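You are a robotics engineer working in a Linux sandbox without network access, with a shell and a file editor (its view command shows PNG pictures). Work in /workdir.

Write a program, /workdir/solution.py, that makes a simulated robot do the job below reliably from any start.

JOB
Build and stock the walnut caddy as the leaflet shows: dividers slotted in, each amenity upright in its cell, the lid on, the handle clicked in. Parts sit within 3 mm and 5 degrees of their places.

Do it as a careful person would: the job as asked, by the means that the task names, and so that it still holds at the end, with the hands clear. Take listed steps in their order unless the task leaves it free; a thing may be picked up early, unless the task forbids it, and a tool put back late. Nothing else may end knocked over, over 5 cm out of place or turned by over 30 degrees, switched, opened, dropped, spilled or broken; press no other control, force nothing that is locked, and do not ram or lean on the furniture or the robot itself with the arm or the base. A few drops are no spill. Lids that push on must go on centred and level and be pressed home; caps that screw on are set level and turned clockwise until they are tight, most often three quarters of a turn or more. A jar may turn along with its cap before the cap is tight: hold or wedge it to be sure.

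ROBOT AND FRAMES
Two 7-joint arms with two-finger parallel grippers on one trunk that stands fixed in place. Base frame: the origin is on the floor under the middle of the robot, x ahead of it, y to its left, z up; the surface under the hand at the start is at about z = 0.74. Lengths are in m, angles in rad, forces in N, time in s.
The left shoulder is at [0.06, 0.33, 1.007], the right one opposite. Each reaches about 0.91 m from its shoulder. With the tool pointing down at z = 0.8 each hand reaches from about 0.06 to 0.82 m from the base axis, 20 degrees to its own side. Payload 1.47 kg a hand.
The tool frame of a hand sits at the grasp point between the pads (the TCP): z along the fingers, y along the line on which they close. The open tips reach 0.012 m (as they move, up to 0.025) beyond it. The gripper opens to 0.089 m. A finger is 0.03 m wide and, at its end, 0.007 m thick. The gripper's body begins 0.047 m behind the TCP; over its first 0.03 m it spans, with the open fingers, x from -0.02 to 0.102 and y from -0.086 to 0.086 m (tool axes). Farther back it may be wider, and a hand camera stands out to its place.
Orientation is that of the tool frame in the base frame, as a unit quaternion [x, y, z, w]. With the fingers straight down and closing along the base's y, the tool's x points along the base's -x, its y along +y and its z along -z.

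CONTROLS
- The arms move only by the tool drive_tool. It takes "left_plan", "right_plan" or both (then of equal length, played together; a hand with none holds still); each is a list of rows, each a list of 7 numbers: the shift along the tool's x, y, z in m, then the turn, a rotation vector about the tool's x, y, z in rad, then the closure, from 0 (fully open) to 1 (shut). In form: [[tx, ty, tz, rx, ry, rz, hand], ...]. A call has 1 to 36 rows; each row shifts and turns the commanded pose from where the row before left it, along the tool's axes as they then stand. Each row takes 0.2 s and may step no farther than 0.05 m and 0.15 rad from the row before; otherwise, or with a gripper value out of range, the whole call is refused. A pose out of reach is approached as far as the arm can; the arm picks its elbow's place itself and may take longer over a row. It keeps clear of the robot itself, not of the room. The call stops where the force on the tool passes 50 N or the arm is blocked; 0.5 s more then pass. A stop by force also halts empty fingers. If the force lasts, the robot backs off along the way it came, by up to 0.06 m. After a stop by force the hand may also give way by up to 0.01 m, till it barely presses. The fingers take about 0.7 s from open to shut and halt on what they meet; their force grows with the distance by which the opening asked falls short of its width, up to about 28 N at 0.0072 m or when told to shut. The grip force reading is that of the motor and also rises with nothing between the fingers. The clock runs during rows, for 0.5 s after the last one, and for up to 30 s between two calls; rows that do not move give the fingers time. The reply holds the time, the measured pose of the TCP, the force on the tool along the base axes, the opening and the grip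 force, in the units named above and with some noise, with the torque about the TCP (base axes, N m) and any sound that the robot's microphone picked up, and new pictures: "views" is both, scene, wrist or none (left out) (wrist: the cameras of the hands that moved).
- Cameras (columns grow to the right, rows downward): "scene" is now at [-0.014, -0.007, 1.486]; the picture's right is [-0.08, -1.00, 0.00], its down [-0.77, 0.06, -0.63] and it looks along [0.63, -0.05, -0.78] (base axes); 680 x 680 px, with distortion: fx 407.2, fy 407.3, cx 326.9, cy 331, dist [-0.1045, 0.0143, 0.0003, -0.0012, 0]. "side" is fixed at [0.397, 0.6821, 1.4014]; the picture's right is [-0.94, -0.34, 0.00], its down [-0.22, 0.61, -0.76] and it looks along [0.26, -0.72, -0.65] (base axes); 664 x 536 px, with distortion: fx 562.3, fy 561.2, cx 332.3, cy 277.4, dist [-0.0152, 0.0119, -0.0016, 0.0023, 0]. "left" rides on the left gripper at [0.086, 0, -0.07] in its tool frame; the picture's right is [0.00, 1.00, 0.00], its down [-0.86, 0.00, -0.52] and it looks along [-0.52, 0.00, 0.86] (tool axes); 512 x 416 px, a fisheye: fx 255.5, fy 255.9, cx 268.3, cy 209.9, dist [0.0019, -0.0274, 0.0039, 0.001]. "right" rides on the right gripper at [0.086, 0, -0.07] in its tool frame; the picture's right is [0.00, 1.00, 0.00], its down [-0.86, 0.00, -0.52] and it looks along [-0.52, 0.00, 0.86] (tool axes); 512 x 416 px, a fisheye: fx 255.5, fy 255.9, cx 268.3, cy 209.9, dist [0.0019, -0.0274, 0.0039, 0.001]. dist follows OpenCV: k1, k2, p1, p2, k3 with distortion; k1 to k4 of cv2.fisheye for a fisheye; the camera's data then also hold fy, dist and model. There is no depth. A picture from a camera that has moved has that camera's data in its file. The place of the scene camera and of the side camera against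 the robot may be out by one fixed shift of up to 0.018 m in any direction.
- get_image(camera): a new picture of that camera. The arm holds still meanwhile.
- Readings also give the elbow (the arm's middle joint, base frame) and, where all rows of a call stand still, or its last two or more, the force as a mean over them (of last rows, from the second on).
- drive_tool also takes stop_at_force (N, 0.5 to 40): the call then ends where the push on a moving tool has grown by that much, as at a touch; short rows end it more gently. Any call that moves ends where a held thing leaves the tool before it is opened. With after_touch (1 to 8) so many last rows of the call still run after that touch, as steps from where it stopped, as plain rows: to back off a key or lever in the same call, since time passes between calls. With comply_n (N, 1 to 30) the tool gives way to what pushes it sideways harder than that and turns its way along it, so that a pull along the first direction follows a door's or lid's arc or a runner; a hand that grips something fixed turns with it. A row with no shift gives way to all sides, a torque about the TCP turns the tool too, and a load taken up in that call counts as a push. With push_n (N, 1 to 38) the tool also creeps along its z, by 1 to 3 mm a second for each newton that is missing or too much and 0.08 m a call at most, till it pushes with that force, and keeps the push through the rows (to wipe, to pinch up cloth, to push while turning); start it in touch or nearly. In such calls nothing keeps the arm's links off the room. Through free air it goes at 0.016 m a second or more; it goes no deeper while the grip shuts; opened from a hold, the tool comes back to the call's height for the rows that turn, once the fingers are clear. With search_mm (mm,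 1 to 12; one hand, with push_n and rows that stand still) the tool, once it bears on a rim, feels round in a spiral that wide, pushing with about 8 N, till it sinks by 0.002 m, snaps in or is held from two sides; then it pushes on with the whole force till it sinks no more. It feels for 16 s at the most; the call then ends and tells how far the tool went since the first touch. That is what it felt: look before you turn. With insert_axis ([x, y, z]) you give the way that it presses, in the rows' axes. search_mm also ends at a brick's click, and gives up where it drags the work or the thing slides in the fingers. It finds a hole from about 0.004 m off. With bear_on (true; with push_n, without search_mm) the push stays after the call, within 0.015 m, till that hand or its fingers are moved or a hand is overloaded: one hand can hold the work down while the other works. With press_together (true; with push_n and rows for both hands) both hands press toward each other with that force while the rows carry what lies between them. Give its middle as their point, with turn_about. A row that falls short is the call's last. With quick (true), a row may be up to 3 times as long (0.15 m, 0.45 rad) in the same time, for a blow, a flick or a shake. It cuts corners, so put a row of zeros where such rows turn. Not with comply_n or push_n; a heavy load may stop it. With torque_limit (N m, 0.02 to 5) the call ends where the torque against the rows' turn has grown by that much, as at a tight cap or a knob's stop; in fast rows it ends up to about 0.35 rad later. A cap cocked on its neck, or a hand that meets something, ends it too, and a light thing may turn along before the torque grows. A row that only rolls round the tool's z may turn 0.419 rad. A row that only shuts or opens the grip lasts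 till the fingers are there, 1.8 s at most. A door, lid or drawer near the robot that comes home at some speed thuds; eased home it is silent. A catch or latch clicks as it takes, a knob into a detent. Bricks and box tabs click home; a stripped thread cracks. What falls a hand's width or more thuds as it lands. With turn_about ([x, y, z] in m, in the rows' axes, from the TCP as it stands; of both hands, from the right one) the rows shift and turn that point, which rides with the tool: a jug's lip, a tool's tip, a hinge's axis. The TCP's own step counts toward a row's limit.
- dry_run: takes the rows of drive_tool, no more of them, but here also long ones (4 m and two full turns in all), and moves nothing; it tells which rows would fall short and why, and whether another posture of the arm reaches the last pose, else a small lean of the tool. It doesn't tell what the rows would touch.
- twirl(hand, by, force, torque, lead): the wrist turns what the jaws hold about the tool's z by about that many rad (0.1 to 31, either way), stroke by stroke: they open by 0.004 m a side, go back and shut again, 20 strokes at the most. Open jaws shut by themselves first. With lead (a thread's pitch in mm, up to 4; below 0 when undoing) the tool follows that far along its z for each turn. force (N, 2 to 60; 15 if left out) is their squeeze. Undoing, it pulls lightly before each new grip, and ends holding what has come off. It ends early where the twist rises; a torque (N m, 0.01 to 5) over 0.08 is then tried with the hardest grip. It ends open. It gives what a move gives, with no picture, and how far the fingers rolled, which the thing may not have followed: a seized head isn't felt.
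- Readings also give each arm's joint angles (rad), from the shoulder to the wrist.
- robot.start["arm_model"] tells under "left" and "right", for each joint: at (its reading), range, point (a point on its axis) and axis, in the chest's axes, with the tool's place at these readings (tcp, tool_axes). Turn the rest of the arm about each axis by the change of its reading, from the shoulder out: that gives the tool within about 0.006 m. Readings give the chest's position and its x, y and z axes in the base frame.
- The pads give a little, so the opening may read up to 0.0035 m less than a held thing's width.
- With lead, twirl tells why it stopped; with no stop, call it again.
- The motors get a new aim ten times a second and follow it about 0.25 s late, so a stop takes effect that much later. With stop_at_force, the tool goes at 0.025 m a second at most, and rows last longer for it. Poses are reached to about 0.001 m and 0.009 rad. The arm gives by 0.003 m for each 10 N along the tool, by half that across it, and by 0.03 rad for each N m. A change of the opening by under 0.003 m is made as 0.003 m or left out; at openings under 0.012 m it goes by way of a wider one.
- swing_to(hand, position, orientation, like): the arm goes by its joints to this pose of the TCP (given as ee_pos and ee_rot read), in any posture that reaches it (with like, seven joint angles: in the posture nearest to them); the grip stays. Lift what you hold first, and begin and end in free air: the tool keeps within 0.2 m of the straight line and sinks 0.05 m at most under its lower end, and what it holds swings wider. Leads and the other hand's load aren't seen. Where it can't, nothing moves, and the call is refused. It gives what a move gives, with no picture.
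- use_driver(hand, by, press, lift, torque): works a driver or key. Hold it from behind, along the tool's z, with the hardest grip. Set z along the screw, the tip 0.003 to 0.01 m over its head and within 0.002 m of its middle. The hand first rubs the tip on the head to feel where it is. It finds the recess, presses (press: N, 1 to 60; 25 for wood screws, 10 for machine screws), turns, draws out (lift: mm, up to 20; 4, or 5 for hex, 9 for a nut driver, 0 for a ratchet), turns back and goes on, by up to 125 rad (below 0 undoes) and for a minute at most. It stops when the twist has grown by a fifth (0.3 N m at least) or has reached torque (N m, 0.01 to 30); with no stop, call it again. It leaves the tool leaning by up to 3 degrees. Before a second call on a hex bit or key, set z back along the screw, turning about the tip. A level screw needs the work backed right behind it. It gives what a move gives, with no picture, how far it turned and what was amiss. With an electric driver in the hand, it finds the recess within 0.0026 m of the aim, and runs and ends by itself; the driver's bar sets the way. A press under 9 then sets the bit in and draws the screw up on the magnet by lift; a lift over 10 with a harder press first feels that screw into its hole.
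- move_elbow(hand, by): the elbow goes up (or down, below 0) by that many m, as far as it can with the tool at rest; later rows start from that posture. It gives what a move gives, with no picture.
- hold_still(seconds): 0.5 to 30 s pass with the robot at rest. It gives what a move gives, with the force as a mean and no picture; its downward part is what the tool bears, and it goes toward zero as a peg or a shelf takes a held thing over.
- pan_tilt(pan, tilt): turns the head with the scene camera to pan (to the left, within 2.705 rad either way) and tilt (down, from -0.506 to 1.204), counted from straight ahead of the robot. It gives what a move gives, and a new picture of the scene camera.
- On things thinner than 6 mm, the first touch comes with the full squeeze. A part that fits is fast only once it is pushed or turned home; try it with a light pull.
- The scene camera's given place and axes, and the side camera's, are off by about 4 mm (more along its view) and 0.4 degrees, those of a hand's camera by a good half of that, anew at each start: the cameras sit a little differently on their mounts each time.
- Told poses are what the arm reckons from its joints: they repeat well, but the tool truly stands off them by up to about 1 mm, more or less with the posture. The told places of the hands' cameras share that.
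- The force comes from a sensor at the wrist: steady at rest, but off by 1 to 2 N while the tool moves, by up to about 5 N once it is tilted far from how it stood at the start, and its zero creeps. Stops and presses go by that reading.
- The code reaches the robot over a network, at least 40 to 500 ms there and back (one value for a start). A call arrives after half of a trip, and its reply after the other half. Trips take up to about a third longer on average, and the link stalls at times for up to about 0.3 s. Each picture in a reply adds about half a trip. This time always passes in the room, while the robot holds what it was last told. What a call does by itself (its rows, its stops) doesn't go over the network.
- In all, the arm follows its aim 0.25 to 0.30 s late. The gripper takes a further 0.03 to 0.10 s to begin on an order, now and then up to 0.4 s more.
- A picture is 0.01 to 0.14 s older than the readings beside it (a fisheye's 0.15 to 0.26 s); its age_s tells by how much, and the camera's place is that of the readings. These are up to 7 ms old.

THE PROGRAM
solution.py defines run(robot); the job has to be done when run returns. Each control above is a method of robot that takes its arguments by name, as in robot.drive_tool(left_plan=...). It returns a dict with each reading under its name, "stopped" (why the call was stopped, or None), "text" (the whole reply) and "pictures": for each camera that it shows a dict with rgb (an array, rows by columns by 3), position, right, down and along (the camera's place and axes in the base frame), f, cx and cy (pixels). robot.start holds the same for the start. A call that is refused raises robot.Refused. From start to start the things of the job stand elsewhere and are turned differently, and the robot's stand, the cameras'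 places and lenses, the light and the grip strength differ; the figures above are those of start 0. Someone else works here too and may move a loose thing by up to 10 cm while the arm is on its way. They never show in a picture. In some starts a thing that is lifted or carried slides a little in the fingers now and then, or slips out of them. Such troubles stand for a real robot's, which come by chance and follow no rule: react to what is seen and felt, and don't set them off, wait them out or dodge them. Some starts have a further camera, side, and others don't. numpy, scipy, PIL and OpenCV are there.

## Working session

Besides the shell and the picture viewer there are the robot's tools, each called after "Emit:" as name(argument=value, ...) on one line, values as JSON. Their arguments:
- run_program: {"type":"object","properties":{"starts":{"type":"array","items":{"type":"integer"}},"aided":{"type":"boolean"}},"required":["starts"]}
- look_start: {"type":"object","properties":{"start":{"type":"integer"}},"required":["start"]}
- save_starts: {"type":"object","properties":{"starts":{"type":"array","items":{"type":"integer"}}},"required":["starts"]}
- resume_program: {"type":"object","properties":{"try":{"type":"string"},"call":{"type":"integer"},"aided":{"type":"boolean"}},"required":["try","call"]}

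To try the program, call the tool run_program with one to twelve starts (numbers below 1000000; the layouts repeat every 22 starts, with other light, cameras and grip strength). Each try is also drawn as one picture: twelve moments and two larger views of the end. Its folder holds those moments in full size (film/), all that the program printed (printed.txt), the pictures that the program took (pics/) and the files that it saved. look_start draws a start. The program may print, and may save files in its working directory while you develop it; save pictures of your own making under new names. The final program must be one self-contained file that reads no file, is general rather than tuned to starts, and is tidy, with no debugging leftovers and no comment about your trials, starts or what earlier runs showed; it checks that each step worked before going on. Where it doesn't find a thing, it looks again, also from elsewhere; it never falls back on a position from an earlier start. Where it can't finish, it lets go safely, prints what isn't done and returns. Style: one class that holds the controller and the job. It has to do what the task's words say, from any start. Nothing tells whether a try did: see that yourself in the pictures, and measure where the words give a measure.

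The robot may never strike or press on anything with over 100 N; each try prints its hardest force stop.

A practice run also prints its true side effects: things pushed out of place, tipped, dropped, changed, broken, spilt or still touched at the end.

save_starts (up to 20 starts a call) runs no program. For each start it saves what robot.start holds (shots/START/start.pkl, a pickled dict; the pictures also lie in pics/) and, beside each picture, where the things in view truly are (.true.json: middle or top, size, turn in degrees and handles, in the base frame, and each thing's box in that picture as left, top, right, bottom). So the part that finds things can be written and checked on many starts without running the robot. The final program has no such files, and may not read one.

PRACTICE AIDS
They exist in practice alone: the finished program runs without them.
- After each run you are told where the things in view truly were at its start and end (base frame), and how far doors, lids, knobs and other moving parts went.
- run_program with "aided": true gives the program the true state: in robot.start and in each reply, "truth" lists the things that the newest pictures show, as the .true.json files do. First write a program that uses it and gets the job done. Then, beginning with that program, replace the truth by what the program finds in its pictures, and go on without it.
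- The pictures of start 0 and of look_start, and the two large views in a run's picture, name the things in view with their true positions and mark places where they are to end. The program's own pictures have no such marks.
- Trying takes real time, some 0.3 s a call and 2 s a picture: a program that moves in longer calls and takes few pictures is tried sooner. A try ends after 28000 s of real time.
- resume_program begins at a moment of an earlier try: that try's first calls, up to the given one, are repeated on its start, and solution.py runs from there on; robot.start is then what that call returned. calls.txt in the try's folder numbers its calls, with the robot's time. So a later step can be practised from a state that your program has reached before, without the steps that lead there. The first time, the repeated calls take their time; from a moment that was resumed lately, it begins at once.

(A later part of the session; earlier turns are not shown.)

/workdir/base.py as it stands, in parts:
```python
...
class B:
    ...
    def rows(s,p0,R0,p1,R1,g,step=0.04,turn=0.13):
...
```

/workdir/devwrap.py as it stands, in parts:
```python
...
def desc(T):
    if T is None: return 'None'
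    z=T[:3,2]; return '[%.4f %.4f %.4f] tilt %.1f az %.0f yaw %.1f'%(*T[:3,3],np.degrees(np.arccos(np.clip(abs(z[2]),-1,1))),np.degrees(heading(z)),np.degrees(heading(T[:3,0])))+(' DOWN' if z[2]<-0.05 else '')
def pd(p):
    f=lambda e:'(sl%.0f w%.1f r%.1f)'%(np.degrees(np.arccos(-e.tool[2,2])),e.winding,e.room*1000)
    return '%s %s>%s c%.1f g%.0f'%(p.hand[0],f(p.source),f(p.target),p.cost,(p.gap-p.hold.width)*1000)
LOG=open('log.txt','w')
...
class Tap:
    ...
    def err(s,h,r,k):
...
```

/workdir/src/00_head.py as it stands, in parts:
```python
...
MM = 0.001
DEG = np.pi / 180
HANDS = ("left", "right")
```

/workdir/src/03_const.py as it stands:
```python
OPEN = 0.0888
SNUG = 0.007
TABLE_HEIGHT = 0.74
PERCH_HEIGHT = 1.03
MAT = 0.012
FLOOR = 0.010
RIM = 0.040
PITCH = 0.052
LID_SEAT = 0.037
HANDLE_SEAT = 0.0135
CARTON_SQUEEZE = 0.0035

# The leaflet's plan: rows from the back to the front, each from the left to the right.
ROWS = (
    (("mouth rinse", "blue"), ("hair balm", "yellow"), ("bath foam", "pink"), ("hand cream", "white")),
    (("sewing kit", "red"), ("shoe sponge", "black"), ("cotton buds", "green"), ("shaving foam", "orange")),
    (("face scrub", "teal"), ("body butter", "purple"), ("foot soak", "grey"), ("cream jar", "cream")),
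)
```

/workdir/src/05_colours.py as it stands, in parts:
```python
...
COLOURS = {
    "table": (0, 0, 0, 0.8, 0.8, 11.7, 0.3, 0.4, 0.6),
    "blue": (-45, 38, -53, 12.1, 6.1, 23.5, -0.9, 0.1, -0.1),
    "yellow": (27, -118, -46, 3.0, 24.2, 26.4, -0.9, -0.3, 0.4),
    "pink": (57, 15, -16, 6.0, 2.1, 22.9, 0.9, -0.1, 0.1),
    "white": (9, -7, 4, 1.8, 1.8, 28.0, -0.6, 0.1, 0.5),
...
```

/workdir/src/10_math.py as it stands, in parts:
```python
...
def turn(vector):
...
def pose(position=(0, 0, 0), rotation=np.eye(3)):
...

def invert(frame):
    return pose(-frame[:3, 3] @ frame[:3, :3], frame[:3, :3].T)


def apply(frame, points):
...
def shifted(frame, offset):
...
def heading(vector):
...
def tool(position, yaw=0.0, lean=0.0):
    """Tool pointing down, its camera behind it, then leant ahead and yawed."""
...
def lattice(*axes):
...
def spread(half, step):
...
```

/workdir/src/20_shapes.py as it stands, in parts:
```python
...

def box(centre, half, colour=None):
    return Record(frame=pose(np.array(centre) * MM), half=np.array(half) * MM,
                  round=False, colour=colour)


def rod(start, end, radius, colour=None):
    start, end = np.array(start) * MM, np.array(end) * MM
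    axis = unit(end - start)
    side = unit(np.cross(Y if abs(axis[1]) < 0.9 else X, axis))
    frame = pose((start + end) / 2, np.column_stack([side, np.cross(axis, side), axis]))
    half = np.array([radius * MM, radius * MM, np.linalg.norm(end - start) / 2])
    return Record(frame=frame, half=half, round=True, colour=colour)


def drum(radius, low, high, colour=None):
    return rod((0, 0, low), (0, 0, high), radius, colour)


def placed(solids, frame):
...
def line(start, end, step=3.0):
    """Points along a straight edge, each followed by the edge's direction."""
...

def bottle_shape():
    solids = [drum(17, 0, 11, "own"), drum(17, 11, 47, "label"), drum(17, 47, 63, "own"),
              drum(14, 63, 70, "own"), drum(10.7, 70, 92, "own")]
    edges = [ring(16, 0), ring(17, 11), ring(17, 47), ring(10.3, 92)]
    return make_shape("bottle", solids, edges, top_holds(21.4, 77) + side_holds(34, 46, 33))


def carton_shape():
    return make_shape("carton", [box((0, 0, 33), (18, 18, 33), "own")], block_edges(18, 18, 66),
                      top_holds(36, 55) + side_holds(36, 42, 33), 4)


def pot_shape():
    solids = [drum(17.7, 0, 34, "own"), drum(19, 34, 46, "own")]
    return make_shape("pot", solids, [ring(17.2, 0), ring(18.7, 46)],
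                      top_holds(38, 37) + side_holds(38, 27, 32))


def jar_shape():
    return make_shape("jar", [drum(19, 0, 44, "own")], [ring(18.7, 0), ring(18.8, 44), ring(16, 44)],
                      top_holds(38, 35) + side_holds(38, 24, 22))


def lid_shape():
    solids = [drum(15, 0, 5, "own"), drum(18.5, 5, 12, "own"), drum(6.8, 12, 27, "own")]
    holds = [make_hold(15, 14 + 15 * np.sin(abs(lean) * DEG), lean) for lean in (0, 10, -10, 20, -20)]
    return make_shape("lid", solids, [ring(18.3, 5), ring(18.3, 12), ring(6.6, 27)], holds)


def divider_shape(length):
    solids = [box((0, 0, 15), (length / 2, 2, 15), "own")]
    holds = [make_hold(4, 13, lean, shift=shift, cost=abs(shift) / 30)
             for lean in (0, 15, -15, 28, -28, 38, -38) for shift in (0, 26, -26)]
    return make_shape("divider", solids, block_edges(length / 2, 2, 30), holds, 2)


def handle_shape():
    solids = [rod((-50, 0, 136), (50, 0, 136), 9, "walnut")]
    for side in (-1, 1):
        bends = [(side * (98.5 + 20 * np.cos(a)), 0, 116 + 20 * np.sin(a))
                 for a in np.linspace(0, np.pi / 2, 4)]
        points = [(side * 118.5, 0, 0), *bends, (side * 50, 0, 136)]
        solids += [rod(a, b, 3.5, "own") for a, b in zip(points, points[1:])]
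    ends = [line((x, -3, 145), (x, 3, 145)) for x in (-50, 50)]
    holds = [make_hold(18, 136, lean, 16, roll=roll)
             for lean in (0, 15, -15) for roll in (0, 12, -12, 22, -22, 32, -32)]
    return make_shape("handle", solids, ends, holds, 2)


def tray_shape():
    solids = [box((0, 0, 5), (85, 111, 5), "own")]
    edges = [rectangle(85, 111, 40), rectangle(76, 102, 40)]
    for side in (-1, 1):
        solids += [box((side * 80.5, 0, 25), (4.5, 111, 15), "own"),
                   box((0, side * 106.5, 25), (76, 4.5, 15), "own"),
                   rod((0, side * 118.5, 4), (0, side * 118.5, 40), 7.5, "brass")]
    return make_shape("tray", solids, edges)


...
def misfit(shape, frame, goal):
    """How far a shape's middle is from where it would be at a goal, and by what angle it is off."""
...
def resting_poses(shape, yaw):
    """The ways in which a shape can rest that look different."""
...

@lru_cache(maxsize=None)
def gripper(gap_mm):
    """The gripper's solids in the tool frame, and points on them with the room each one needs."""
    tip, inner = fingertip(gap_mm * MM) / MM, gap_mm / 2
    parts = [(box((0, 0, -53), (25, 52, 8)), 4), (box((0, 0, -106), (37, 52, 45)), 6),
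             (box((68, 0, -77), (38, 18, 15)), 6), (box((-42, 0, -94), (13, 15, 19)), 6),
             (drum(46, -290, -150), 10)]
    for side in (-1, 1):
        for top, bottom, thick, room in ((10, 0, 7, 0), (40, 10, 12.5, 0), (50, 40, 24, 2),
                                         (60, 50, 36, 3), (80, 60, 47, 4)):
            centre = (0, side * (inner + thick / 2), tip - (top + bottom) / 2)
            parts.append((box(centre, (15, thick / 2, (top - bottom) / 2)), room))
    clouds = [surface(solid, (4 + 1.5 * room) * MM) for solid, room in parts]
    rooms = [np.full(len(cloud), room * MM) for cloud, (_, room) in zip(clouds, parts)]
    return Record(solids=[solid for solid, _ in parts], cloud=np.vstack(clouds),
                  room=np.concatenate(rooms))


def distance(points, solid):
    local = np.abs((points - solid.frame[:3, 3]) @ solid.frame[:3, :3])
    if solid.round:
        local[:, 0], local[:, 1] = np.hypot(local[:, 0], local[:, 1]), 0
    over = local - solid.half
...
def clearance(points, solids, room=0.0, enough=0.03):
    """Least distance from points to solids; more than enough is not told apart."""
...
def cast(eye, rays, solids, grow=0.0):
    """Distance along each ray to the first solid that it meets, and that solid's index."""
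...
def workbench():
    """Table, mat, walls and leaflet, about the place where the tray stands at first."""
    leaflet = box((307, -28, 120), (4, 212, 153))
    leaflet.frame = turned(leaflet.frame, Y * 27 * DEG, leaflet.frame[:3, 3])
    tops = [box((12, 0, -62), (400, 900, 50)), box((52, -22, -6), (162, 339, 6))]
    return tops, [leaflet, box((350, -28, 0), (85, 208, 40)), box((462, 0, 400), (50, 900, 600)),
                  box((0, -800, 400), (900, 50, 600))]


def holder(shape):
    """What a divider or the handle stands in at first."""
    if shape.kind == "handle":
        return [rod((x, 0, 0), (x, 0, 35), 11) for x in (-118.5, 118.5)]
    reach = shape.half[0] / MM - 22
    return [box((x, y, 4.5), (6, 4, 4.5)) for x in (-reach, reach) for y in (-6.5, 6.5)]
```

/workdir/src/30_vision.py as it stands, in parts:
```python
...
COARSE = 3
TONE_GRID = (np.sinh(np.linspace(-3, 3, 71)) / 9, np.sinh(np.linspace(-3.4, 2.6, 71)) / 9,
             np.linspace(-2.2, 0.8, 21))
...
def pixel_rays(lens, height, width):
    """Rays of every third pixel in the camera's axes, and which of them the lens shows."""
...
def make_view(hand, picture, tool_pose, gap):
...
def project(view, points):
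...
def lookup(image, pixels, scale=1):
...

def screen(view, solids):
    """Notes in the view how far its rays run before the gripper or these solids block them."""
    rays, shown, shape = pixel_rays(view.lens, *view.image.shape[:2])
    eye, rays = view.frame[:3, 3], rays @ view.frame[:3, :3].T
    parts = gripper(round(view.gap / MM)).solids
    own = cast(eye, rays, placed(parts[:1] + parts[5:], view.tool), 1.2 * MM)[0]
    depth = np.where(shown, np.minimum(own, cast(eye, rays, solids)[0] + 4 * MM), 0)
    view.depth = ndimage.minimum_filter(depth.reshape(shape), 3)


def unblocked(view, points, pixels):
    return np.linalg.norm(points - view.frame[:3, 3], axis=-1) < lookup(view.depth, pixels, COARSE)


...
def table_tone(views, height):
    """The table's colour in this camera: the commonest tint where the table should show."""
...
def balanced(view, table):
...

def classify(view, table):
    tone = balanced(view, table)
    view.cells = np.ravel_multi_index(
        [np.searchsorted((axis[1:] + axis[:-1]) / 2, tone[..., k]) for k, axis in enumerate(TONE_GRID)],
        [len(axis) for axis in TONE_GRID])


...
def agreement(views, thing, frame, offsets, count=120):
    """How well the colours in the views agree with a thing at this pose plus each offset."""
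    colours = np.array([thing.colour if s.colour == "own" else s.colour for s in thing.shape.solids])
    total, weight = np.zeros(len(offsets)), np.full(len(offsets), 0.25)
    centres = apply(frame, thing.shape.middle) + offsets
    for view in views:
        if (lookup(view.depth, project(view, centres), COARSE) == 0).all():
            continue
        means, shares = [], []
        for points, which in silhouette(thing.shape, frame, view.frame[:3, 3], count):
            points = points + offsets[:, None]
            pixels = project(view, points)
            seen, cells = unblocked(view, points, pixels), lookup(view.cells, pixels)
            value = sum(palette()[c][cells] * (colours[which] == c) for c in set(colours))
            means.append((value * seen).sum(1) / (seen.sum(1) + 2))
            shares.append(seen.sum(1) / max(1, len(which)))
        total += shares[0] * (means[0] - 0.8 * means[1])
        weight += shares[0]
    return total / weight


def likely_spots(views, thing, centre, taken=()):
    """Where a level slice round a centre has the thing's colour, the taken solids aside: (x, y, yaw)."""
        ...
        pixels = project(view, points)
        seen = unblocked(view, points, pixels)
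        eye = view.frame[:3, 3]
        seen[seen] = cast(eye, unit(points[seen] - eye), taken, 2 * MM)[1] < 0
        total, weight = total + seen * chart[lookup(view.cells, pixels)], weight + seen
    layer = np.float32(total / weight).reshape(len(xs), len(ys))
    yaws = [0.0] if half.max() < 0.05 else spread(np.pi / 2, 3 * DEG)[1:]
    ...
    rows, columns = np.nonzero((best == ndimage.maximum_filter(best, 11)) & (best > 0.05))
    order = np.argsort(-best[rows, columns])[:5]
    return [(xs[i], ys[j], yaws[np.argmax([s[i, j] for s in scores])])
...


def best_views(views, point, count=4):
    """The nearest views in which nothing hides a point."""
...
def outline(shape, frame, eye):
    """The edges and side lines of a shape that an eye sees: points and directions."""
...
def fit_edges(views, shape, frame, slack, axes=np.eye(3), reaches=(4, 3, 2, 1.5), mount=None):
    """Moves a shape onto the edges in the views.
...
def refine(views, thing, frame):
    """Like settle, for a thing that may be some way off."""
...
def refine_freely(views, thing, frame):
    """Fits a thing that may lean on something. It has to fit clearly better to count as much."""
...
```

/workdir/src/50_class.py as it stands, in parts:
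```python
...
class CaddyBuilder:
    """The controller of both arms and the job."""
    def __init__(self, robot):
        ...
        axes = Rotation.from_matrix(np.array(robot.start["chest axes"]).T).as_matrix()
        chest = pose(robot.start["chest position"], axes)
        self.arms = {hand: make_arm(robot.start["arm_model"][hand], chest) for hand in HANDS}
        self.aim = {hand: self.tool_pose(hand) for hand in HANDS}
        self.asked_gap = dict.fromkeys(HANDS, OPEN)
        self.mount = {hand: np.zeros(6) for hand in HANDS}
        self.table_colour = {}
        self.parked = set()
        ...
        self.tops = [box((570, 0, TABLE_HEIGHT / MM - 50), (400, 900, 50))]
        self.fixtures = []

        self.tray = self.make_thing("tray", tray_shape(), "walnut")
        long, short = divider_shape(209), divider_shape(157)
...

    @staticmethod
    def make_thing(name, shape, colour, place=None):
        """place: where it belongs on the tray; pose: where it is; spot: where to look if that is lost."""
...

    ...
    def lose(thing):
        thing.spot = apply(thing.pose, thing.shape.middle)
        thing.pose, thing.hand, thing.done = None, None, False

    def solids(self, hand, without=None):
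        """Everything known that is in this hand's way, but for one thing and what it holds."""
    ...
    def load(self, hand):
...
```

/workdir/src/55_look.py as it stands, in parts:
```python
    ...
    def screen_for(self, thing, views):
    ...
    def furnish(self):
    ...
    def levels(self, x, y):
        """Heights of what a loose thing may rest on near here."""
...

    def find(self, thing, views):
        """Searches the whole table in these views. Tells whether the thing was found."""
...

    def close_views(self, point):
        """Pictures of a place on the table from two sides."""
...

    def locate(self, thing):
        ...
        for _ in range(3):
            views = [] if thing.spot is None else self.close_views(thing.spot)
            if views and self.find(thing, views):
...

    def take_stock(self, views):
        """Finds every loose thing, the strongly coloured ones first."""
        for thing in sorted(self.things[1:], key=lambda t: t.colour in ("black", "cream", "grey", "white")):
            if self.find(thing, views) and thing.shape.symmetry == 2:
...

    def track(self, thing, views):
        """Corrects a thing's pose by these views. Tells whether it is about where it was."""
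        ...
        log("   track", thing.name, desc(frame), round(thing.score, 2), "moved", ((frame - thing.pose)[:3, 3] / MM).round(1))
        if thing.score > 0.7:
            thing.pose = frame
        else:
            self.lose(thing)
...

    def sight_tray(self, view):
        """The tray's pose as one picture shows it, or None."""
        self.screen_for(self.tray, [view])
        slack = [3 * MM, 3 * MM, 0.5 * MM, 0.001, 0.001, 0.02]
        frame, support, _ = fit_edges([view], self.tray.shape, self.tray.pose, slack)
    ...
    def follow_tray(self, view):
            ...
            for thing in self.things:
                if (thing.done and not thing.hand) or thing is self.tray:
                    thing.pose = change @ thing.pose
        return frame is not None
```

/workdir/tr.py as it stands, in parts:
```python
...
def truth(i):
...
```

View /workdir/v/a.png

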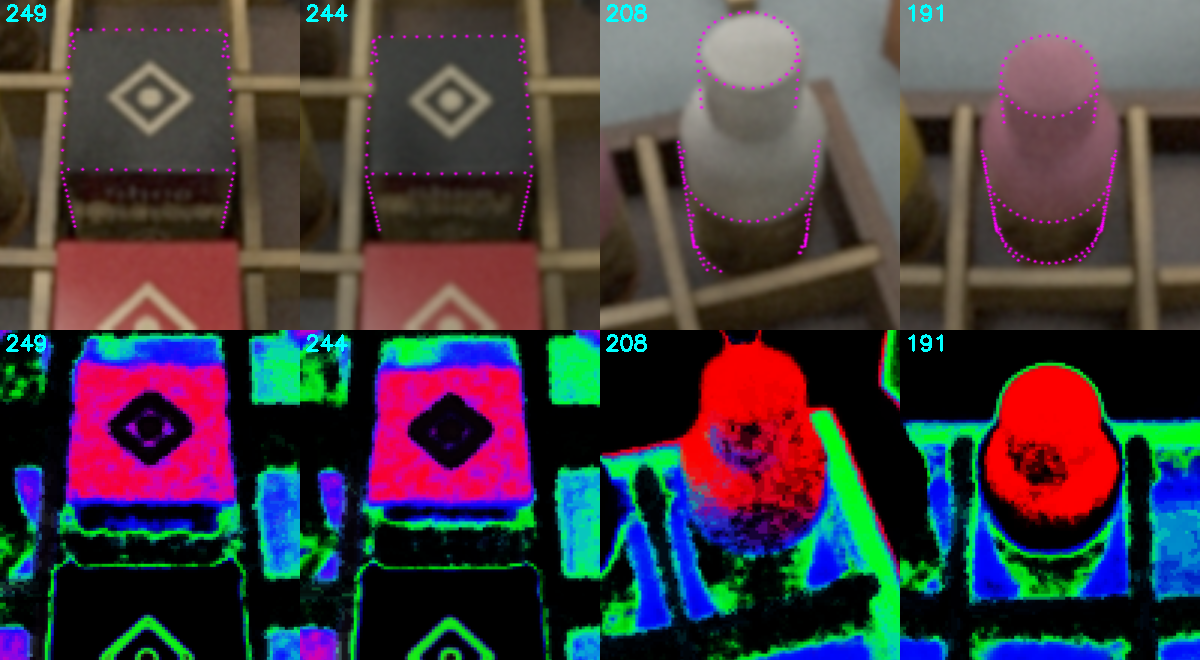

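```bash
cd /workdir; python - <<'EOF'
p='src/10_math.py'; s=open(p).read()
s=s.replace('''def invert(frame):
    return pose(-frame[:3, 3] @ frame[:3, :3], frame[:3, :3].T)
''','''def invert(frame):
    return np.linalg.inv(frame)
''')
open(p,'w').write(s)

p='src/20_shapes.py'; s=open(p).read()
s=s.replace('''def box(centre, half, colour=None):''','''def box(centre, half, colour="table"):''').replace('def rod(start, end, radius, colour=None)','def rod(start, end, radius, colour="table")').replace('def drum(radius, low, high, colour=None)','def drum(radius, low, high, colour)')
s=s.replace('(drum(46, -290, -150), 10)','(rod((0, 0, -290), (0, 0, -150), 46), 10)')
s=s.replace('leaflet = box((307, -28, 120), (4, 212, 153))','leaflet = box((307, -28, 120), (4, 212, 153), "paper")')
s=s.replace('box((350, -28, 0), (85, 208, 40))','box((350, -28, 0), (85, 208, 40), "paper")')
s=s.replace('rod((x, 0, 0), (x, 0, 35), 11)','rod((x, 0, 0), (x, 0, 35), 11, "wood")').replace('box((x, y, 4.5), (6, 4, 4.5))','box((x, y, 4.5), (6, 4, 4.5), "wood")')
s=s.replace('def bottle_shape():','def bottle_shape(colour):').replace('def carton_shape():','def carton_shape(colour):').replace('def pot_shape():','def pot_shape(colour):').replace('def jar_shape():','def jar_shape(colour):')
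def sub(name,col):
    global s
    a=s.index('def %s('%name); b=s.index('\n\n\n',a); s=s[:a]+s[a:b].replace('"own"',col)+s[b:]
for n in ('bottle','carton','pot','jar'): sub(n+'_shape','colour')
sub('lid_shape','"wood"'); sub('divider_shape','"wood"'); sub('handle_shape','"brass"'); sub('tray_shape','"walnut"')
assert '"own"' not in s
open(p,'w').write(s)

p='src/30_vision.py'; s=open(p).read()
a=s.index('def screen('); b=s.index('def unblocked(')
s=s[:a]+'''def colour_numbers(solids):
    return np.array([list(COLOURS).index(solid.colour) for solid in solids] + [0])


def screen(view, solids):
    """Notes in the view how far its rays run till they meet the gripper or these solids, and what colour."""
    rays, shown, shape = pixel_rays(view.lens, *view.image.shape[:2])
    eye, rays = view.frame[:3, 3], rays @ view.frame[:3, :3].T
    parts = gripper(round(view.gap / MM)).solids
    own = cast(eye, rays, placed(parts[:1] + parts[5:], view.tool), 1.2 * MM)[0]
    depth, which = cast(eye, rays, solids)
    depth = np.where(shown, np.minimum(own, depth + 4 * MM), 0)
    view.depth = ndimage.minimum_filter(depth.reshape(shape), 3)
    view.behind = colour_numbers(solids)[which].reshape(shape)


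'''+s[b:]
a=s.index('@lru_cache(maxsize=None)\ndef palette'); b=s.index('def classify(')
s=s[:a]+'''@lru_cache(maxsize=None)
def palette():
    """How often each colour shows as each cell of a grid of tones; the last row stands for anything else."""
    cells = 100 * lattice(*TONE_GRID)
    density = np.zeros((len(COLOURS), len(cells)))
    for row, clusters in zip(density, COLOURS.values()):
        for share, *middle, a, b, c, ab, ac, bc in clusters:
            scatter = np.array([[1, ab, ac], [ab, 1, bc], [ac, bc, 1]]) * np.outer([a, b, c], [a, b, c])
            scatter += np.diag([1.0, 1.0, 100.0])
            square = ((cells - middle) @ np.linalg.inv(scatter) * (cells - middle)).sum(1)
            row += share * (1 + square / 5) ** -4 / np.sqrt(np.linalg.det(scatter))
    return np.float32(np.vstack([density, 0.15 * density.sum(0) + 1e-7]))


def likeness(view, colours, pixels):
    """How likely pixels are to show these colours rather than what is known to be there, or another."""
    cells = lookup(view.cells, pixels)
    own = palette()[colours, cells]
    return own / (0.85 * own + 2 * palette()[lookup(view.behind, pixels, COARSE), cells] + palette()[-1, cells])


'''+s[b:]
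s=s.replace('''    colours = np.array([thing.colour if s.colour == "own" else s.colour for s in thing.shape.solids])
    total, weight = np.zeros''','''    colours = colour_numbers(thing.shape.solids)
    total, weight = np.zeros''')
s=s.replace('''            seen, cells = unblocked(view, points, pixels), lookup(view.cells, pixels)
            value = sum(palette()[c][cells] * (colours[which] == c) for c in set(colours))
            means.append((value * seen).sum(1) / (seen.sum(1) + 2))
''','''            seen = unblocked(view, points, pixels)
            means.append((likeness(view, colours[which], pixels) * seen).sum(1) / (seen.sum(1) + 2))
''')
a=s.index('def likely_spots('); b=s.index('    layer = np.float32(total')
s=s[:a]+'''def likely_spots(views, thing, centre, reach=(0.33, 0.6), count=5):
    """Where a level slice round a centre has the thing's colours: (x, y, yaw), the likeliest first."""
    step, half = 3 * MM, thing.shape.half
    xs, ys = centre[0] + spread(reach[0], step), centre[1] + spread(reach[1], step)
    points = lattice(xs, ys, centre[2:])
    colours = dict.fromkeys(colour_numbers(thing.shape.solids)[:-1])
    total, weight = 0, 0.5
    for view in views:
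        pixels = project(view, points)
        seen = unblocked(view, points, pixels)
        value = sum(share * likeness(view, colour, pixels) for share, colour in zip((1, 0.6), colours))
        total, weight = total + seen * value, weight + seen
'''+s[b:]
s=s.replace("order = np.argsort(-best[rows, columns])[:5]","order = np.argsort(-best[rows, columns])[:count]")
open(p,'w').write(s)

p='src/20_shapes.py'; s=open(p).read()
s=s.replace('''    solids = [rod((-50, 0, 136), (50, 0, 136), 9, "walnut")]
    for side''','''    solids = []
    for side''').replace('''    ends = [line((x, -3, 145)''','''    solids.append(rod((-50, 0, 136), (50, 0, 136), 9, "walnut"))
    ends = [line((x, -3, 145)''')
open(p,'w').write(s)

p='src/50_class.py'; s=open(p).read()
a=s.index('        self.tray = self.make_thing'); b=s.index('    @staticmethod\n    def lose')
s=s[:a]+'''        self.tray = self.make_thing("tray", tray_shape())
        self.dividers = [self.make_thing("long divider", divider_shape(209), (x * PITCH, 0, FLOOR), 90)
                         for x in (-0.5, 0.5)]
        self.dividers += [self.make_thing("short divider", divider_shape(157), (0, y * PITCH, FLOOR))
                          for y in (-1, 0, 1)]
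        shapes = [bottle_shape] * 4 + [carton_shape] * 4 + [pot_shape] * 3 + [jar_shape]
        self.amenities = []
        for (row, column), shape in zip(product(range(3), range(4)), shapes):
            name, colour = ROWS[row][column]
            cell = ((1 - row) * PITCH, (1.5 - column) * PITCH, FLOOR)
            self.amenities.append(self.make_thing(name, shape(colour), cell))
        self.jar = self.amenities[-1]
        self.lid = self.make_thing("lid", lid_shape())
        self.handle = self.make_thing("handle", handle_shape(), (0, 0, HANDLE_SEAT), 90)
        self.things = [self.tray, *self.dividers, self.handle, *self.amenities, self.lid]

    @staticmethod
    def make_thing(name, shape, position=(0, 0, 0), yaw=0):
        """place: where it belongs on the tray; pose: where it is; guess: where it may be when that is lost."""
        return Record(name=name, shape=shape, place=pose(position, turn(Z * yaw * DEG)), pose=None, guess=None,
                      hand=None, grip=None, width=None, done=False)

'''+s[b:]
s=s.replace('''        thing.spot = apply(thing.pose, thing.shape.middle)
        thing.pose, thing.hand, thing.done = None, None, False''','''        thing.guess, thing.pose, thing.hand, thing.done = thing.pose, None, None, False''')
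open(p,'w').write(s)
EOF
cat > dev.py <<'EOF'
import glob,json,pickle,os,sys,time
for _f in sorted(glob.glob('/workdir/src/[0-4]*.py')): exec(compile(open(_f).read(),_f,'exec'))
np.set_printoptions(precision=4,suppress=True,linewidth=200)
MOUNT=pose([0.086,0,-0.07],Rotation.from_matrix(np.array([[0,1,0],[-0.8556,0,-0.5176],[-0.5176,0,0.8556]]).T).as_matrix())
def loadview(f,gap=0.0888,err=None):
    d=json.load(open(f+'.json')); d['rgb']=cv2.imread(f+'.png')[...,::-1].copy()
    v=make_view(f.split('_')[-1],d,None,gap); v.tool=v.told@invert(MOUNT); v.name=f; v.rgb=d['rgb']
    if err is not None: v.frame=v.told@pose(err[:3],turn(err[3:]))
    return v
def canvas(v,scale=2,gamma=0.7):
    im=255*(np.clip(v.image,0,255)/255.)**gamma
    return cv2.resize(im.astype(np.uint8),None,fx=scale,fy=scale,interpolation=cv2.INTER_CUBIC)
def dots(im,v,P,scale=2,col=(255,255,0),r=8):
    for u in (project(v,P)+0.5)*scale-0.5:
        cv2.circle(im,(int(round(u[0]*16)),int(round(u[1]*16))),r,col,-1,cv2.LINE_AA,4)
    return im
def show(ims,out='/workdir/v/a.png',cols=2,rot=False):
    ims=[cv2.rotate(i,cv2.ROTATE_180) if rot else i for i in ims]
    while len(ims)%cols: ims.append(ims[0]*0)
    cv2.imwrite(out,np.vstack([np.hstack(ims[i:i+cols]) for i in range(0,len(ims),cols)])[...,::-1])
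def desc(T):
    if T is None: return 'None'
    z=T[:3,2]; return '[%.4f %.4f %.4f] tilt %.1f az %.0f yaw %.1f'%(*T[:3,3],np.degrees(np.arccos(np.clip(z[2],-1,1))),np.degrees(heading(z)),np.degrees(heading(T[:3,0])))
def pd(p):
    if p is None: return 'None'
    f=lambda e:'(sl%.0f w%.1f r%.1f)'%(np.degrees(np.arccos(np.clip(-e.tool[2,2],-1,1))),e.winding,e.room*1000)
    return '%s %s>%s c%.1f g%.0f'%(p.hand[0],f(p.source),f(p.target),p.cost,(p.gap-p.hold.width)*1000)
def true_pose(t,sh):
    R=turn(Z*t['yaw']*DEG)@turn(X*t['tilt']*DEG)
    if sh.kind=='carton' and t['tilt']>45: R=turn(Z*t['yaw']*DEG)@turn(Y*t['tilt']*DEG)
    return pose(np.array(t['centre'])-R@sh.middle,R)
_src=''.join(open(_f).read() for _f in sorted(glob.glob('/workdir/src/[5-8]*.py')))
open('/workdir/v/_cls.py','w').write(_src); exec(compile(_src,'/workdir/v/_cls.py','exec'))
def fresh(i=0): return CaddyBuilder(Record(start=pickle.load(open(f'/workdir/shots/{i}/start.pkl','rb'))))
def adopt(j,st):
    """take a pickled state over into a job made by the present code"""
    for k,v in st.items():
        if k in ('reading','arms','aim','asked_gap','mount','table_colour','parked','station'): setattr(j,k,v)
    for a,b in zip(j.things,st['things']):
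        for k in vars(a):
            if k not in ('name','shape','place') and hasattr(b,k): setattr(a,k,getattr(b,k))
    if j.station is not None:
        j.tops,j.fixtures=(placed(s,j.station) for s in workbench())
        j.fixtures+=[Record(**{**vars(s),'colour':'wood'}) for s in st['fixtures'][4:]]
def loadrun(run,state=None):
    M=pickle.load(open(f'/workdir/runs/{run}/metas.pkl','rb'))
    j=fresh(); adopt(j,M['state'] if state is None else pickle.load(open(f'/workdir/runs/{run}/state_{state:03d}.pkl','rb'))); j.metas=M['metas']; j.run=run
    files={h:[f[:-5] for f in sorted(glob.glob(f'/workdir/runs/{run}/pics/*_{h}.json'),key=lambda f:int(os.path.basename(f).split('_')[0])) if '/000_' not in f] for h in HANDS}
    def view(n):
        m=j.metas[n]; ks=[k for k in j.metas if j.metas[k]['hand']==m['hand']]; fs=files[m['hand']]
        if len(fs)>=len(ks): f=fs[ks.index(n)-len(ks)]
        else:
            d=[np.linalg.norm(np.array(json.load(open(f+'.json'))['position'])-(m['tool']@MOUNT)[:3,3])+1e-6*abs(i-ks.index(n)) for i,f in enumerate(fs)]
            if min(d)>0.002: return None
            f=fs[int(np.argmin(d))]
        v=loadview(f,m['gap'],j.mount[m['hand']]); v.tool=m['tool']; v.n=n; classify(v,j.table_colour[m['hand']]); return v
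    j.view=view
    return j
def overlay(j,v,scale=1,things=None):
    im=canvas(v,scale)
    for t in things or j.things:
        if t.pose is None: continue
        j.screen_for(t,[v]); p,_=outline(t.shape,t.pose,v.frame[:3,3]); dots(im,v,p[unblocked(v,p,project(v,p))][::(2 if scale==1 else 1)],scale,r=6)
    im=cv2.rotate(im,cv2.ROTATE_180); cv2.putText(im,str(v.n),(5,20),0,0.7,(0,255,255),2); return im
def crop(j,v,t,frame=None,r=(40,40),s=5,pal=None,over=True,at=None,gamma=0.7):
    frame=t.pose if frame is None else frame
    u=project(v,apply(frame,t.shape.middle if at is None else at)); j.screen_for(t,[v]); im=canvas(v,s,gamma)
    if pal:
        px=lattice(np.arange(v.image.shape[0]*1.),np.arange(v.image.shape[1]*1.))[:,::-1]
        im=cv2.resize(np.uint8(255*np.dstack([likeness(v,list(COLOURS).index(c),px).reshape(v.image.shape[:2]) for c in pal]).clip(0,1)),None,fx=s,fy=s,interpolation=cv2.INTER_NEAREST)
    if over:
        p,_=outline(t.shape,frame,v.frame[:3,3]); dots(im,v,p[unblocked(v,p,project(v,p))],s,r=14,col=(255,0,255))
    im=cv2.getRectSubPix(im,(2*r[0]*s,2*r[1]*s),(float(u[0]*s),float(u[1]*s)))
    im=cv2.rotate(im,cv2.ROTATE_180); cv2.putText(im,str(v.n),(5,20),0,0.7,(0,255,255),2); return im
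def at_view(j,n):
    """set the job's things as they were believed at picture n"""
    for t,(p,h,g) in zip(j.things,j.metas[n]['things']):
        if t is j.handle and p is not None and j.run<'016': p=p@pose(-Z*0.008)
        t.pose,t.hand,t.grip=p,h,g
    return j.view(n)
log=print
EOF
cat > samples.py <<'EOF'
from dev import *
def collect(j,v,table,S,cap=150):
    rays,shown,shape=pixel_rays(v.lens,*v.image.shape[:2]); screen(v,[]); eye=v.frame[:3,3]; rays=rays@v.frame[:3,:3].T
    sol=j.fixtures[:1]+j.fixtures[4:]+[s for t in j.things if t.pose is not None for s in placed(t.shape.solids,t.pose)]
    lab=np.array([s.colour for s in sol]+['none'],object)
    d0,w0=cast(eye,rays,sol); d1,w1=cast(eye,rays,sol,2.5*MM); d2,w2=cast(eye,rays,sol,-1.2*MM)
    ok=(v.depth.ravel()>0.2)&(lab[w0]==lab[w1])&(lab[w0]==lab[w2])
    t=balanced(v,table); px=lattice(np.arange(1.0,v.image.shape[0]+1,3),np.arange(1.0,v.image.shape[1]+1,3))[:,::-1]
    val=lookup(t,px); L=lab[w0]
    g=eye+rays*((0.74-eye[2])/rays[:,2])[:,None]
    L[(w1<0)&(rays[:,2]<0)&(g[:,0]>0.25)&(g[:,0]<0.9)&(np.abs(g[:,1])<0.62)]='table'
    for c in set(L[ok])-{'none'}:
        x=val[ok&(L==c)]; S.setdefault(c,[]).append(x[np.random.permutation(len(x))[:cap*(4 if c=='table' else 1)]])
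def shots():
    from tr import truth
    S={}
    for i in range(24):
        j=fresh(i); T=truth(i); ld=min([t for t in T if t['name']=='long divider'],key=lambda t:t['centre'][0])['centre']; j.tray.pose=pose([ld[0]-0.122,ld[1]+0.02,0.752]); j.furnish()
        for t in T:
            th=next(x for x in j.things if x.pose is None and t['name'].startswith(x.name)); th.pose=true_pose(t,th.shape)
        j.handle.pose=shifted(j.tray.pose,[0.197,0.18,0])@pose(rotation=turn(Z*np.pi/2))
        for cam in HANDS:
            v=loadview(f'shots/{i}/pics/000_{cam}'); table=table_tone([v],0.74)
            fit_edges([v],j.tray.shape,j.tray.pose,[1e-6]*6,reaches=(5,4,3,2),mount=np.zeros(6))
            collect(j,v,table,S,400)
    pickle.dump({k:np.vstack(v) for k,v in S.items()},open('v/S_shots.pkl','wb'))
def run(name,last=9999):
    j=loadrun(name); S={}; ns=list(j.metas)
    first=next(n for n in ns if j.metas[n]['things'][1][0] is not None)
    for n in ns:
        if n>last: break
        at_view(j,max(n,first)); v=j.view(n)
        if v is None or j.tray.pose[2,2]<0.9999 or abs(np.linalg.det(j.tray.pose)-1)>1e-4: continue
        if any(t.pose is None for t in j.things) and n>first: continue
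        collect(j,v,j.table_colour[v.hand],S)
    print(name,{k:sum(map(len,v)) for k,v in S.items()})
    pickle.dump({k:np.vstack(v) for k,v in S.items()},open(f'v/S_{name}.pkl','wb'))
if __name__=='__main__':
    for a in sys.argv[1:]:
        shots() if a=='shots' else run(*[int(x) if x.isdigit() else x for x in a.split(':')])
EOF
cat > train.py <<'EOF'
import pickle,numpy as np,glob
rng=np.random.default_rng(0); S={}
for f in sorted(glob.glob('v/S_*.pkl')):
    for k,v in pickle.load(open(f,'rb')).items(): S.setdefault(k,[]).append(v[rng.permutation(len(v))[:(9000 if 'shots' in f else 3000)]])
S={k:100*np.vstack(v).astype(float) for k,v in S.items()}
K=dict(table=4,paper=4,blue=2,yellow=2,pink=2,white=3,red=2,black=3,green=2,orange=2,teal=2,purple=2,grey=3,cream=3,wood=3,walnut=3,label=3,brass=2)
out=['\n# How the colours show, as clusters of tones relative to the table: share, means, spreads, correlations.','COLOURS = {']
for k,n in K.items():
    x=S[k]; x=x[rng.permutation(len(x))[:15000]]; best=None
    for rep in range(4):
        mu=x[rng.permutation(len(x))[:n]].copy(); C=np.array([np.cov(x.T)]*n); w=np.ones(n)/n
        for it in range(50):
            d=np.array([np.einsum('ni,ij,nj->n',x-m,np.linalg.inv(c),x-m) for m,c in zip(mu,C)])
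            p=w[:,None]*(1+d/5)**-4/np.sqrt(np.linalg.det(C))[:,None]; tot=p.sum(0)+3e-7; r=p/tot; u=r*8/(5+d)
            w=r.sum(1)/r.sum(); mu=u@x/u.sum(1)[:,None]
            C=np.array([((x-m).T*a)@(x-m)/b.sum()+np.diag([.3,.3,10]) for m,a,b in zip(mu,u,r)])
        ll=np.log(tot).mean()
        if best is None or ll>best[0]: best=(ll,w,mu,C)
    _,w,mu,C=best; rows=[]
    for i in np.argsort(-w):
        sd=np.sqrt(np.diag(C[i])); r=C[i]/np.outer(sd,sd)
        rows.append('(%s)'%', '.join(['%.2f'%w[i]]+['%d'%round(a) for a in mu[i]]+['%.1f'%a for a in sd[:2]]+['%d'%round(sd[2])]+['%.2f'%(0.97*a+0) for a in (r[0,1],r[0,2],r[1,2])]))
    head='    "%s": ('%k; out.append(head+(',\n'+' '*len(head)).join(rows)+'),')
open('src/05_colours.py','w').write('\n'.join(out)+'\n}\n')
EOF
python - <<'EOF'
p='/workdir/src/05_colours.py'; s=open(p).read()
import re
s=re.sub(r'": \((.*)\),',r'": ((1, \1),),',s).replace('    "blue"','    "paper": ((1, 0, 0, 0, 5, 5, 20, 0, 0, 0),),\n    "blue"')
open(p,'w').write(s)
EOF
rm -f v/S0.pkl; time python samples.py shots 013_start9:272 016_start9 016_start11 016_start5 016_start7 2>&1 | cut -c1-330; time python train.py; cat src/05_colours.py
```

```text
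013_start9 {'cream': 637, 'orange': 5380, 'yellow': 2727, 'green': 3945, 'table': 36000, 'walnut': 8224, 'white': 2158, 'paper': 7074, 'teal': 2014, 'label': 3166, 'brass': 3229, 'purple': 2617, 'blue': 2280, 'pink': 1972, 'wood': 8274, 'black': 4154, 'red': 2479, 'grey': 4527}
016_start9 {'cream': 640, 'orange': 5328, 'yellow': 2707, 'green': 3908, 'table': 36000, 'walnut': 8230, 'white': 2140, 'paper': 7079, 'teal': 1999, 'label': 3096, 'brass': 3202, 'purple': 2627, 'blue': 2278, 'pink': 1952, 'wood': 8266, 'black': 4116, 'red': 2477, 'grey': 4537}
016_start11 {'cream': 2379, 'orange': 4137, 'green': 3804, 'table': 36000, 'walnut': 8410, 'paper': 7269, 'white': 1915, 'teal': 1436, 'label': 3370, 'brass': 3303, 'purple': 2697, 'pink': 1915, 'wood': 8357, 'black': 4860, 'red': 2456, 'grey': 4601, 'blue': 2362, 'yellow': 3824}
016_start5 {'cream': 3150, 'orange': 3753, 'yellow': 2671, 'green': 2785, 'table': 26400, 'walnut': 5983, 'paper': 6106, 'white': 2333, 'teal': 1244, 'label': 2818, 'brass': 2359, 'purple': 842, 'pink': 700, 'wood': 6017, 'black': 2962, 'red': 2143, 'grey': 2957, 'blue': 1957}
016_start7 {'red': 1824, 'paper': 4285, 'teal': 1134, 'label': 1094, 'purple': 1240, 'blue': 390, 'cream': 765, 'pink': 770, 'orange': 2998, 'yellow': 1321, 'green': 2384, 'black': 2520, 'table': 19200, 'grey': 2521, 'walnut': 4051, 'wood': 4142, 'brass': 1546, 'white': 653}

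# How the colours show, as clusters of tones relative to the table: share, means, spreads, correlations.
COLOURS = {
    "table": ((0.79, 0, 0, -1, 1.1, 1.0, 11, 0.35, 0.34, 0.37),
              (0.15, -1, -1, -23, 1.1, 1.1, 13, 0.18, -0.01, 0.19),
              (0.04, 0, -1, -47, 1.2, 1.2, 21, 0.04, 0.14, 0.34),
              (0.03, 7, -8, -25, 4.0, 4.8, 17, -0.88, -0.21, 0.33)),
    "paper": ((0.60, 11, -8, 22, 0.9, 1.0, 11, -0.31, -0.05, 0.32),
              (0.19, 14, -12, -24, 5.8, 5.5, 16, -0.77, -0.01, 0.05),
              (0.13, 25, -24, -84, 10.2, 11.4, 18, -0.35, -0.10, -0.16),
              (0.07, 1, 0, -5, 1.2, 1.1, 13, -0.36, -0.36, 0.44)),
    "blue": ((0.73, -51, 40, -63, 6.0, 2.3, 27, -0.69, 0.20, 0.02),
             (0.27, -31, 31, -59, 8.9, 5.2, 44, -0.83, 0.39, -0.22)),
    "yellow": ((0.91, 28, -121, -53, 2.4, 19.9, 33, -0.76, -0.64, 0.63),
               (0.09, 15, -46, -93, 5.1, 20.5, 30, -0.85, -0.33, 0.50)),
    "pink": ((0.82, 57, 14, -23, 4.9, 2.0, 25, 0.67, -0.25, 0.01),
             (0.18, 62, 8, -71, 3.3, 5.1, 20, -0.27, -0.22, 0.61)),
    "white": ((0.72, 9, -7, 12, 1.1, 1.5, 24, -0.24, -0.00, 0.54),
              (0.22, 10, -8, -23, 3.0, 2.5, 13, -0.62, -0.10, 0.17),
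              (0.06, 4, -4, -72, 2.6, 1.5, 17, -0.40, 0.11, 0.26)),
    "red": ((0.77, 83, -2, -70, 24.8, 2.1, 30, -0.17, -0.26, 0.05),
            (0.23, 78, -13, -50, 23.6, 5.3, 40, 0.78, -0.56, -0.45)),
    "black": ((0.72, 3, -3, -114, 4.9, 2.7, 28, -0.45, 0.34, -0.01),
              (0.16, 13, -13, -30, 3.3, 7.4, 41, -0.90, -0.36, 0.49),
              (0.12, -7, -17, -162, 10.0, 8.3, 33, 0.71, 0.87, 0.72)),
    "green": ((0.72, -39, -40, -90, 11.9, 10.8, 23, 0.88, 0.56, 0.41),
              (0.28, -38, -46, -22, 15.6, 10.5, 20, 0.85, 0.86, 0.83)),
    "orange": ((0.72, 51, -56, -75, 7.8, 16.9, 19, -0.87, -0.33, 0.26),
               (0.28, 56, -84, -10, 8.6, 27.1, 17, -0.88, -0.86, 0.83)),
    "teal": ((0.60, -62, -2, -96, 19.8, 1.5, 23, 0.40, 0.27, 0.11),
             (0.40, -63, -3, -24, 22.7, 1.1, 23, 0.28, 0.82, 0.29)),
    "purple": ((0.59, 28, 41, -78, 8.8, 10.7, 21, 0.94, 0.09, 0.01),
               (0.41, 37, 48, -8, 5.7, 8.9, 16, 0.94, -0.53, -0.61)),
    "grey": ((0.47, 6, -1, 6, 1.1, 1.1, 14, -0.34, 0.51, -0.23),
             (0.30, -1, 0, -88, 2.1, 1.4, 20, 0.12, 0.42, -0.11),
             (0.22, 2, -1, -72, 1.9, 1.3, 16, -0.26, 0.41, -0.15)),
    "cream": ((0.39, 7, -10, -34, 2.1, 2.4, 16, -0.68, 0.02, 0.15),
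              (0.35, 9, -12, -8, 2.0, 1.8, 21, -0.14, 0.53, 0.42),
              (0.25, 13, -17, -56, 1.1, 1.6, 15, -0.18, -0.12, 0.43)),
    "wood": ((0.47, 26, -44, -66, 2.7, 5.8, 21, -0.78, -0.36, 0.47),
             (0.33, 25, -41, -95, 7.0, 13.6, 30, -0.93, -0.77, 0.78),
             (0.20, 24, -35, -13, 2.4, 4.8, 19, -0.77, -0.38, 0.35)),
    "walnut": ((0.64, 29, -18, -58, 4.8, 5.5, 18, -0.91, -0.29, 0.33),
               (0.26, 26, -19, -120, 7.9, 8.2, 28, -0.83, -0.37, 0.45),
               (0.10, 53, -52, -198, 5.2, 7.8, 23, -0.29, -0.45, -0.16)),
    "label": ((0.51, 18, -8, -123, 4.9, 3.9, 17, -0.31, -0.02, -0.14),
              (0.34, 40, -51, -181, 5.8, 11.6, 33, 0.05, -0.61, 0.42),
              (0.15, 8, -4, -91, 3.4, 2.3, 26, -0.50, -0.33, 0.24)),
    "brass": ((0.63, 30, -80, -81, 8.2, 26.3, 23, -0.81, -0.56, 0.75),
              (0.37, 31, -73, -51, 7.1, 17.5, 42, -0.79, -0.82, 0.68)),
}
real	0m54.117s
user	0m53.197s
sys	0m0.604s

real	0m7.663s
user	0m7.752s
sys	0m0.012s
```

```bash
cd /workdir; python - <<'EOF'
p='src/55_look.py'; s=open(p).read()
a=s.index('    def find(self'); b=s.index('    def close_views(')
s=s[:a]+'''    def trials(self, thing, views):
        """Rough poses of a thing anywhere on the table or the tray, the likeliest first."""
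        shape, base = thing.shape, self.station[:3, 3]
        slices = [(base + [0.03, 0, {"handle": 0.136, "lid": 0.002}.get(shape.kind, 0.016)], (0.33, 0.6), 5),
                  (self.tray.pose[:3, 3] + Z * (RIM + 6 * MM), (0.1, 0.12), 2)]
        reach, found = 0.01 if shape.symmetry == 2 else 0.02, []
        for centre, *extent in slices:
            for x, y, yaw in likely_spots(views, thing, centre, *extent):
                near = best_views(views, np.array([x, y, centre[2]]))
                offsets = lattice(x + spread(reach, reach / 3), y + spread(reach, reach / 3), self.levels(x, y))
                middle = offsets.mean(0)
                for frame in resting_poses(shape, yaw):
                    scores = agreement(near, thing, shifted(frame, middle), offsets - middle, 60)
                    found.append((scores.max(), shifted(frame, offsets[scores.argmax()])))
        found.sort(key=lambda trial: -trial[0])
        return [frame for score, frame in found[:5] if score > 0.7 * found[0][0] > 0]

    def find(self, thing, views):
        """Searches for a thing in these views. Tells whether it was found."""
        self.screen_for(thing, views)
        shape, others = thing.shape, self.solids(views[0].hand, without=thing)
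        trials = self.trials(thing, views) + ([] if thing.guess is None else [thing.guess])
        trials = [(best_views(views, apply(frame, shape.middle)), thing, frame) for frame in trials]
        fits = [refine(*trial) for trial in trials]
        if max([score for _, score in fits], default=0) < 1.15:
            fits += [refine_freely(*trial) for trial in trials[:2]]
        fits = [fit for fit in fits if clearance(apply(fit[0], shape.cloud), others) > -5 * MM
                and clearance(apply(fit[0], [shape.middle]), others) > 2 * MM]
        frame, thing.score = max(fits, key=lambda fit: fit[1], default=(thing.guess, 0))
        log("   find", thing.name, len(views), desc(frame), round(thing.score, 2))
        thing.guess, thing.pose = frame, frame if thing.score > FOUND else None
        return thing.pose is not None

'''+s[b:]
s=s.replace("views = [] if thing.spot is None else self.close_views(thing.spot)","views = [] if thing.guess is None else self.close_views(apply(thing.guess, thing.shape.middle))")
s=s.replace('''key=lambda t: t.colour in ("black", "cream", "grey", "white")):''','''key=lambda t: t.shape.solids[0].colour in PALE):''')
s=s.replace('''        if thing.score > 0.7:
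            thing.pose = frame
        else:''','''        if thing.score > CONFIRMED:
            thing.pose = frame
        else:''')
s=s.replace('''                if (thing.done and not thing.hand) or thing is self.tray:
                    thing.pose = change @ thing.pose
''','''                if thing.done and not thing.hand:
                    thing.pose = change @ thing.pose
            self.tray.pose = frame
''')
s=s.replace('''        self.screen_for(self.tray, [view])
        slack = [3 * MM, 3 * MM, 0.5 * MM, 0.001, 0.001, 0.02]''','''        self.screen_for(self.tray, [view])
        slack = [3 * MM, 3 * MM, 0.5 * MM, 1e-5, 1e-5, 0.02]''')
open(p,'w').write(s)
EOF
cat >> src/03_const.py <<'EOF'
PALE = ("black", "cream", "grey", "white")

# Least merit of a pose found by a search, and of one that is only checked.
FOUND = 0.7
CONFIRMED = 0.55
EOF
cat > ev.py <<'EOF'
from dev import *
import dev
dev.log=lambda *a:None
for run in sys.argv[1:]:
    j=loadrun(run); ns=list(j.metas); first=next(n for n in ns if j.metas[n]['things'][1][0] is not None)
    at_view(j,first); V=[j.view(n) for n in ns if n<first]; out=[]
    for t in j.things[1:]:
        if t.pose is None or 'divider' in t.name and t not in j.dividers[1:3]: continue
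        if t.shape.solids[0].colour not in PALE+('wood','brass','red','pink'): continue
        true=t.pose; t.guess=None; t.pose=None; j.find(t,V); s=t.score; e=misfit(t.shape,t.guess,true)
        orig=j.trials; c=apply(true,t.shape.middle)
        ls=dev.likely_spots; dev.likely_spots=lambda *a:[p for p in ls(*a) if np.hypot(p[0]-c[0],p[1]-c[1])>0.06]
        t.guess=None; j.find(t,V); dev.likely_spots=ls
        out.append('%s %.2f(%.1f,%.0f)/%.2f'%(t.name[:6],s,e[0]*1000,e[1]/DEG,t.score)); t.pose=true
    print(run,' '.join(out)); out=[]
    for a,b in zip(ns,ns[1:]):
        for i,t in enumerate(j.things):
            A,B=j.metas[a]['things'][i],j.metas[b]['things'][i]
            if A[1] and not B[1] and B[0] is not None and abs(np.linalg.det(B[0])-1)<1e-4:
                v=at_view(j,b); j.track(t,[v]); s=t.score
                F=t.pose if t.pose is not None else t.guess; keep=j.things[i]
                o=''
                if t.shape.symmetry>2:
                    t.pose=shifted(F,[-0.052 if F[0,3]>j.tray.pose[0,3]-0.02 else -0.09,0,0]); j.track(t,[v]); o='/%.2f'%t.score
                out.append('%s %.2f%s'%(t.name[:6],s,o))
    print('   put',' '.join(out))
EOF
(python ev.py 016_start9 016_start11 > v/e1.txt 2>&1 &) ; time python ev.py 016_start5 016_start7; sleep 20; cat v/e1.txt
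```

```text
Traceback (most recent call last):
  File "/workdir/ev.py", line 8, in <module>
    if t.pose is None or 'divider' in t.name and t not in j.dividers[1:3]: continue
                                                 ^^^^^^^^^^^^^^^^^^^^^^^^
ValueError: The truth value of an array with more than one element is ambiguous. Use a.any() or a.all()Traceback (most recent call last):
  File "/workdir/ev.py", line 8, in <module>
    if t.pose is None or 'divider' in t.name and t not in j.dividers[1:3]: continue
                                                 ^^^^^^^^^^^^^^^^^^^^^^^^
ValueError: The truth value of an array with more than one element is ambiguous. Use a.any() or a.all()

real	0m1.014s
user	0m0.881s
sys	0m0.129s
```

```bash
cd /workdir; sed -i "s/t not in j.dividers\[1:3\]/not any(t is d for d in j.dividers[1:3])/" ev.py; (python ev.py 016_start9 016_start11 > v/e1.txt 2>&1 &) ; time python ev.py 016_start5 016_start7; sleep 25; cat v/e1.txt
```

```text
Traceback (most recent call last):
  File "/workdir/ev.py", line 10, in <module>
    true=t.pose; t.guess=None; t.pose=None; j.find(t,V); s=t.score; e=misfit(t.shape,t.guess,true)
                                                                      ~~~~~~^^^^^^^^^^^^^^^^^^^^^^
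  File "/workdir/src/20_shapes.py", line 160, in misfit
    offset = np.linalg.norm(apply(frame, shape.middle) - apply(goal, shape.middle))
                            ~~~~~^^^^^^^^^^^^^^^^^^^^^
  File "/workdir/src/10_math.py", line 31, in apply
    return np.asarray(points, float) @ frame[:3, :3].T + frame[:3, 3]
                                       ~~~~~^^^^^^^^
TypeError: 'NoneType' object is not subscriptableTraceback (most recent call last):
  File "/workdir/ev.py", line 10, in <module>
    true=t.pose; t.guess=None; t.pose=None; j.find(t,V); s=t.score; e=misfit(t.shape,t.guess,true)
                                                                      ~~~~~~^^^^^^^^^^^^^^^^^^^^^^
  File "/workdir/src/20_shapes.py", line 160, in misfit
    offset = np.linalg.norm(apply(frame, shape.middle) - apply(goal, shape.middle))
                            ~~~~~^^^^^^^^^^^^^^^^^^^^^
  File "/workdir/src/10_math.py", line 31, in apply
    return np.asarray(points, float) @ frame[:3, :3].T + frame[:3, 3]
                                       ~~~~~^^^^^^^^
TypeError: 'NoneType' object is not subscriptable

real	0m8.296s
user	0m7.992s
sys	0m0.280s
```

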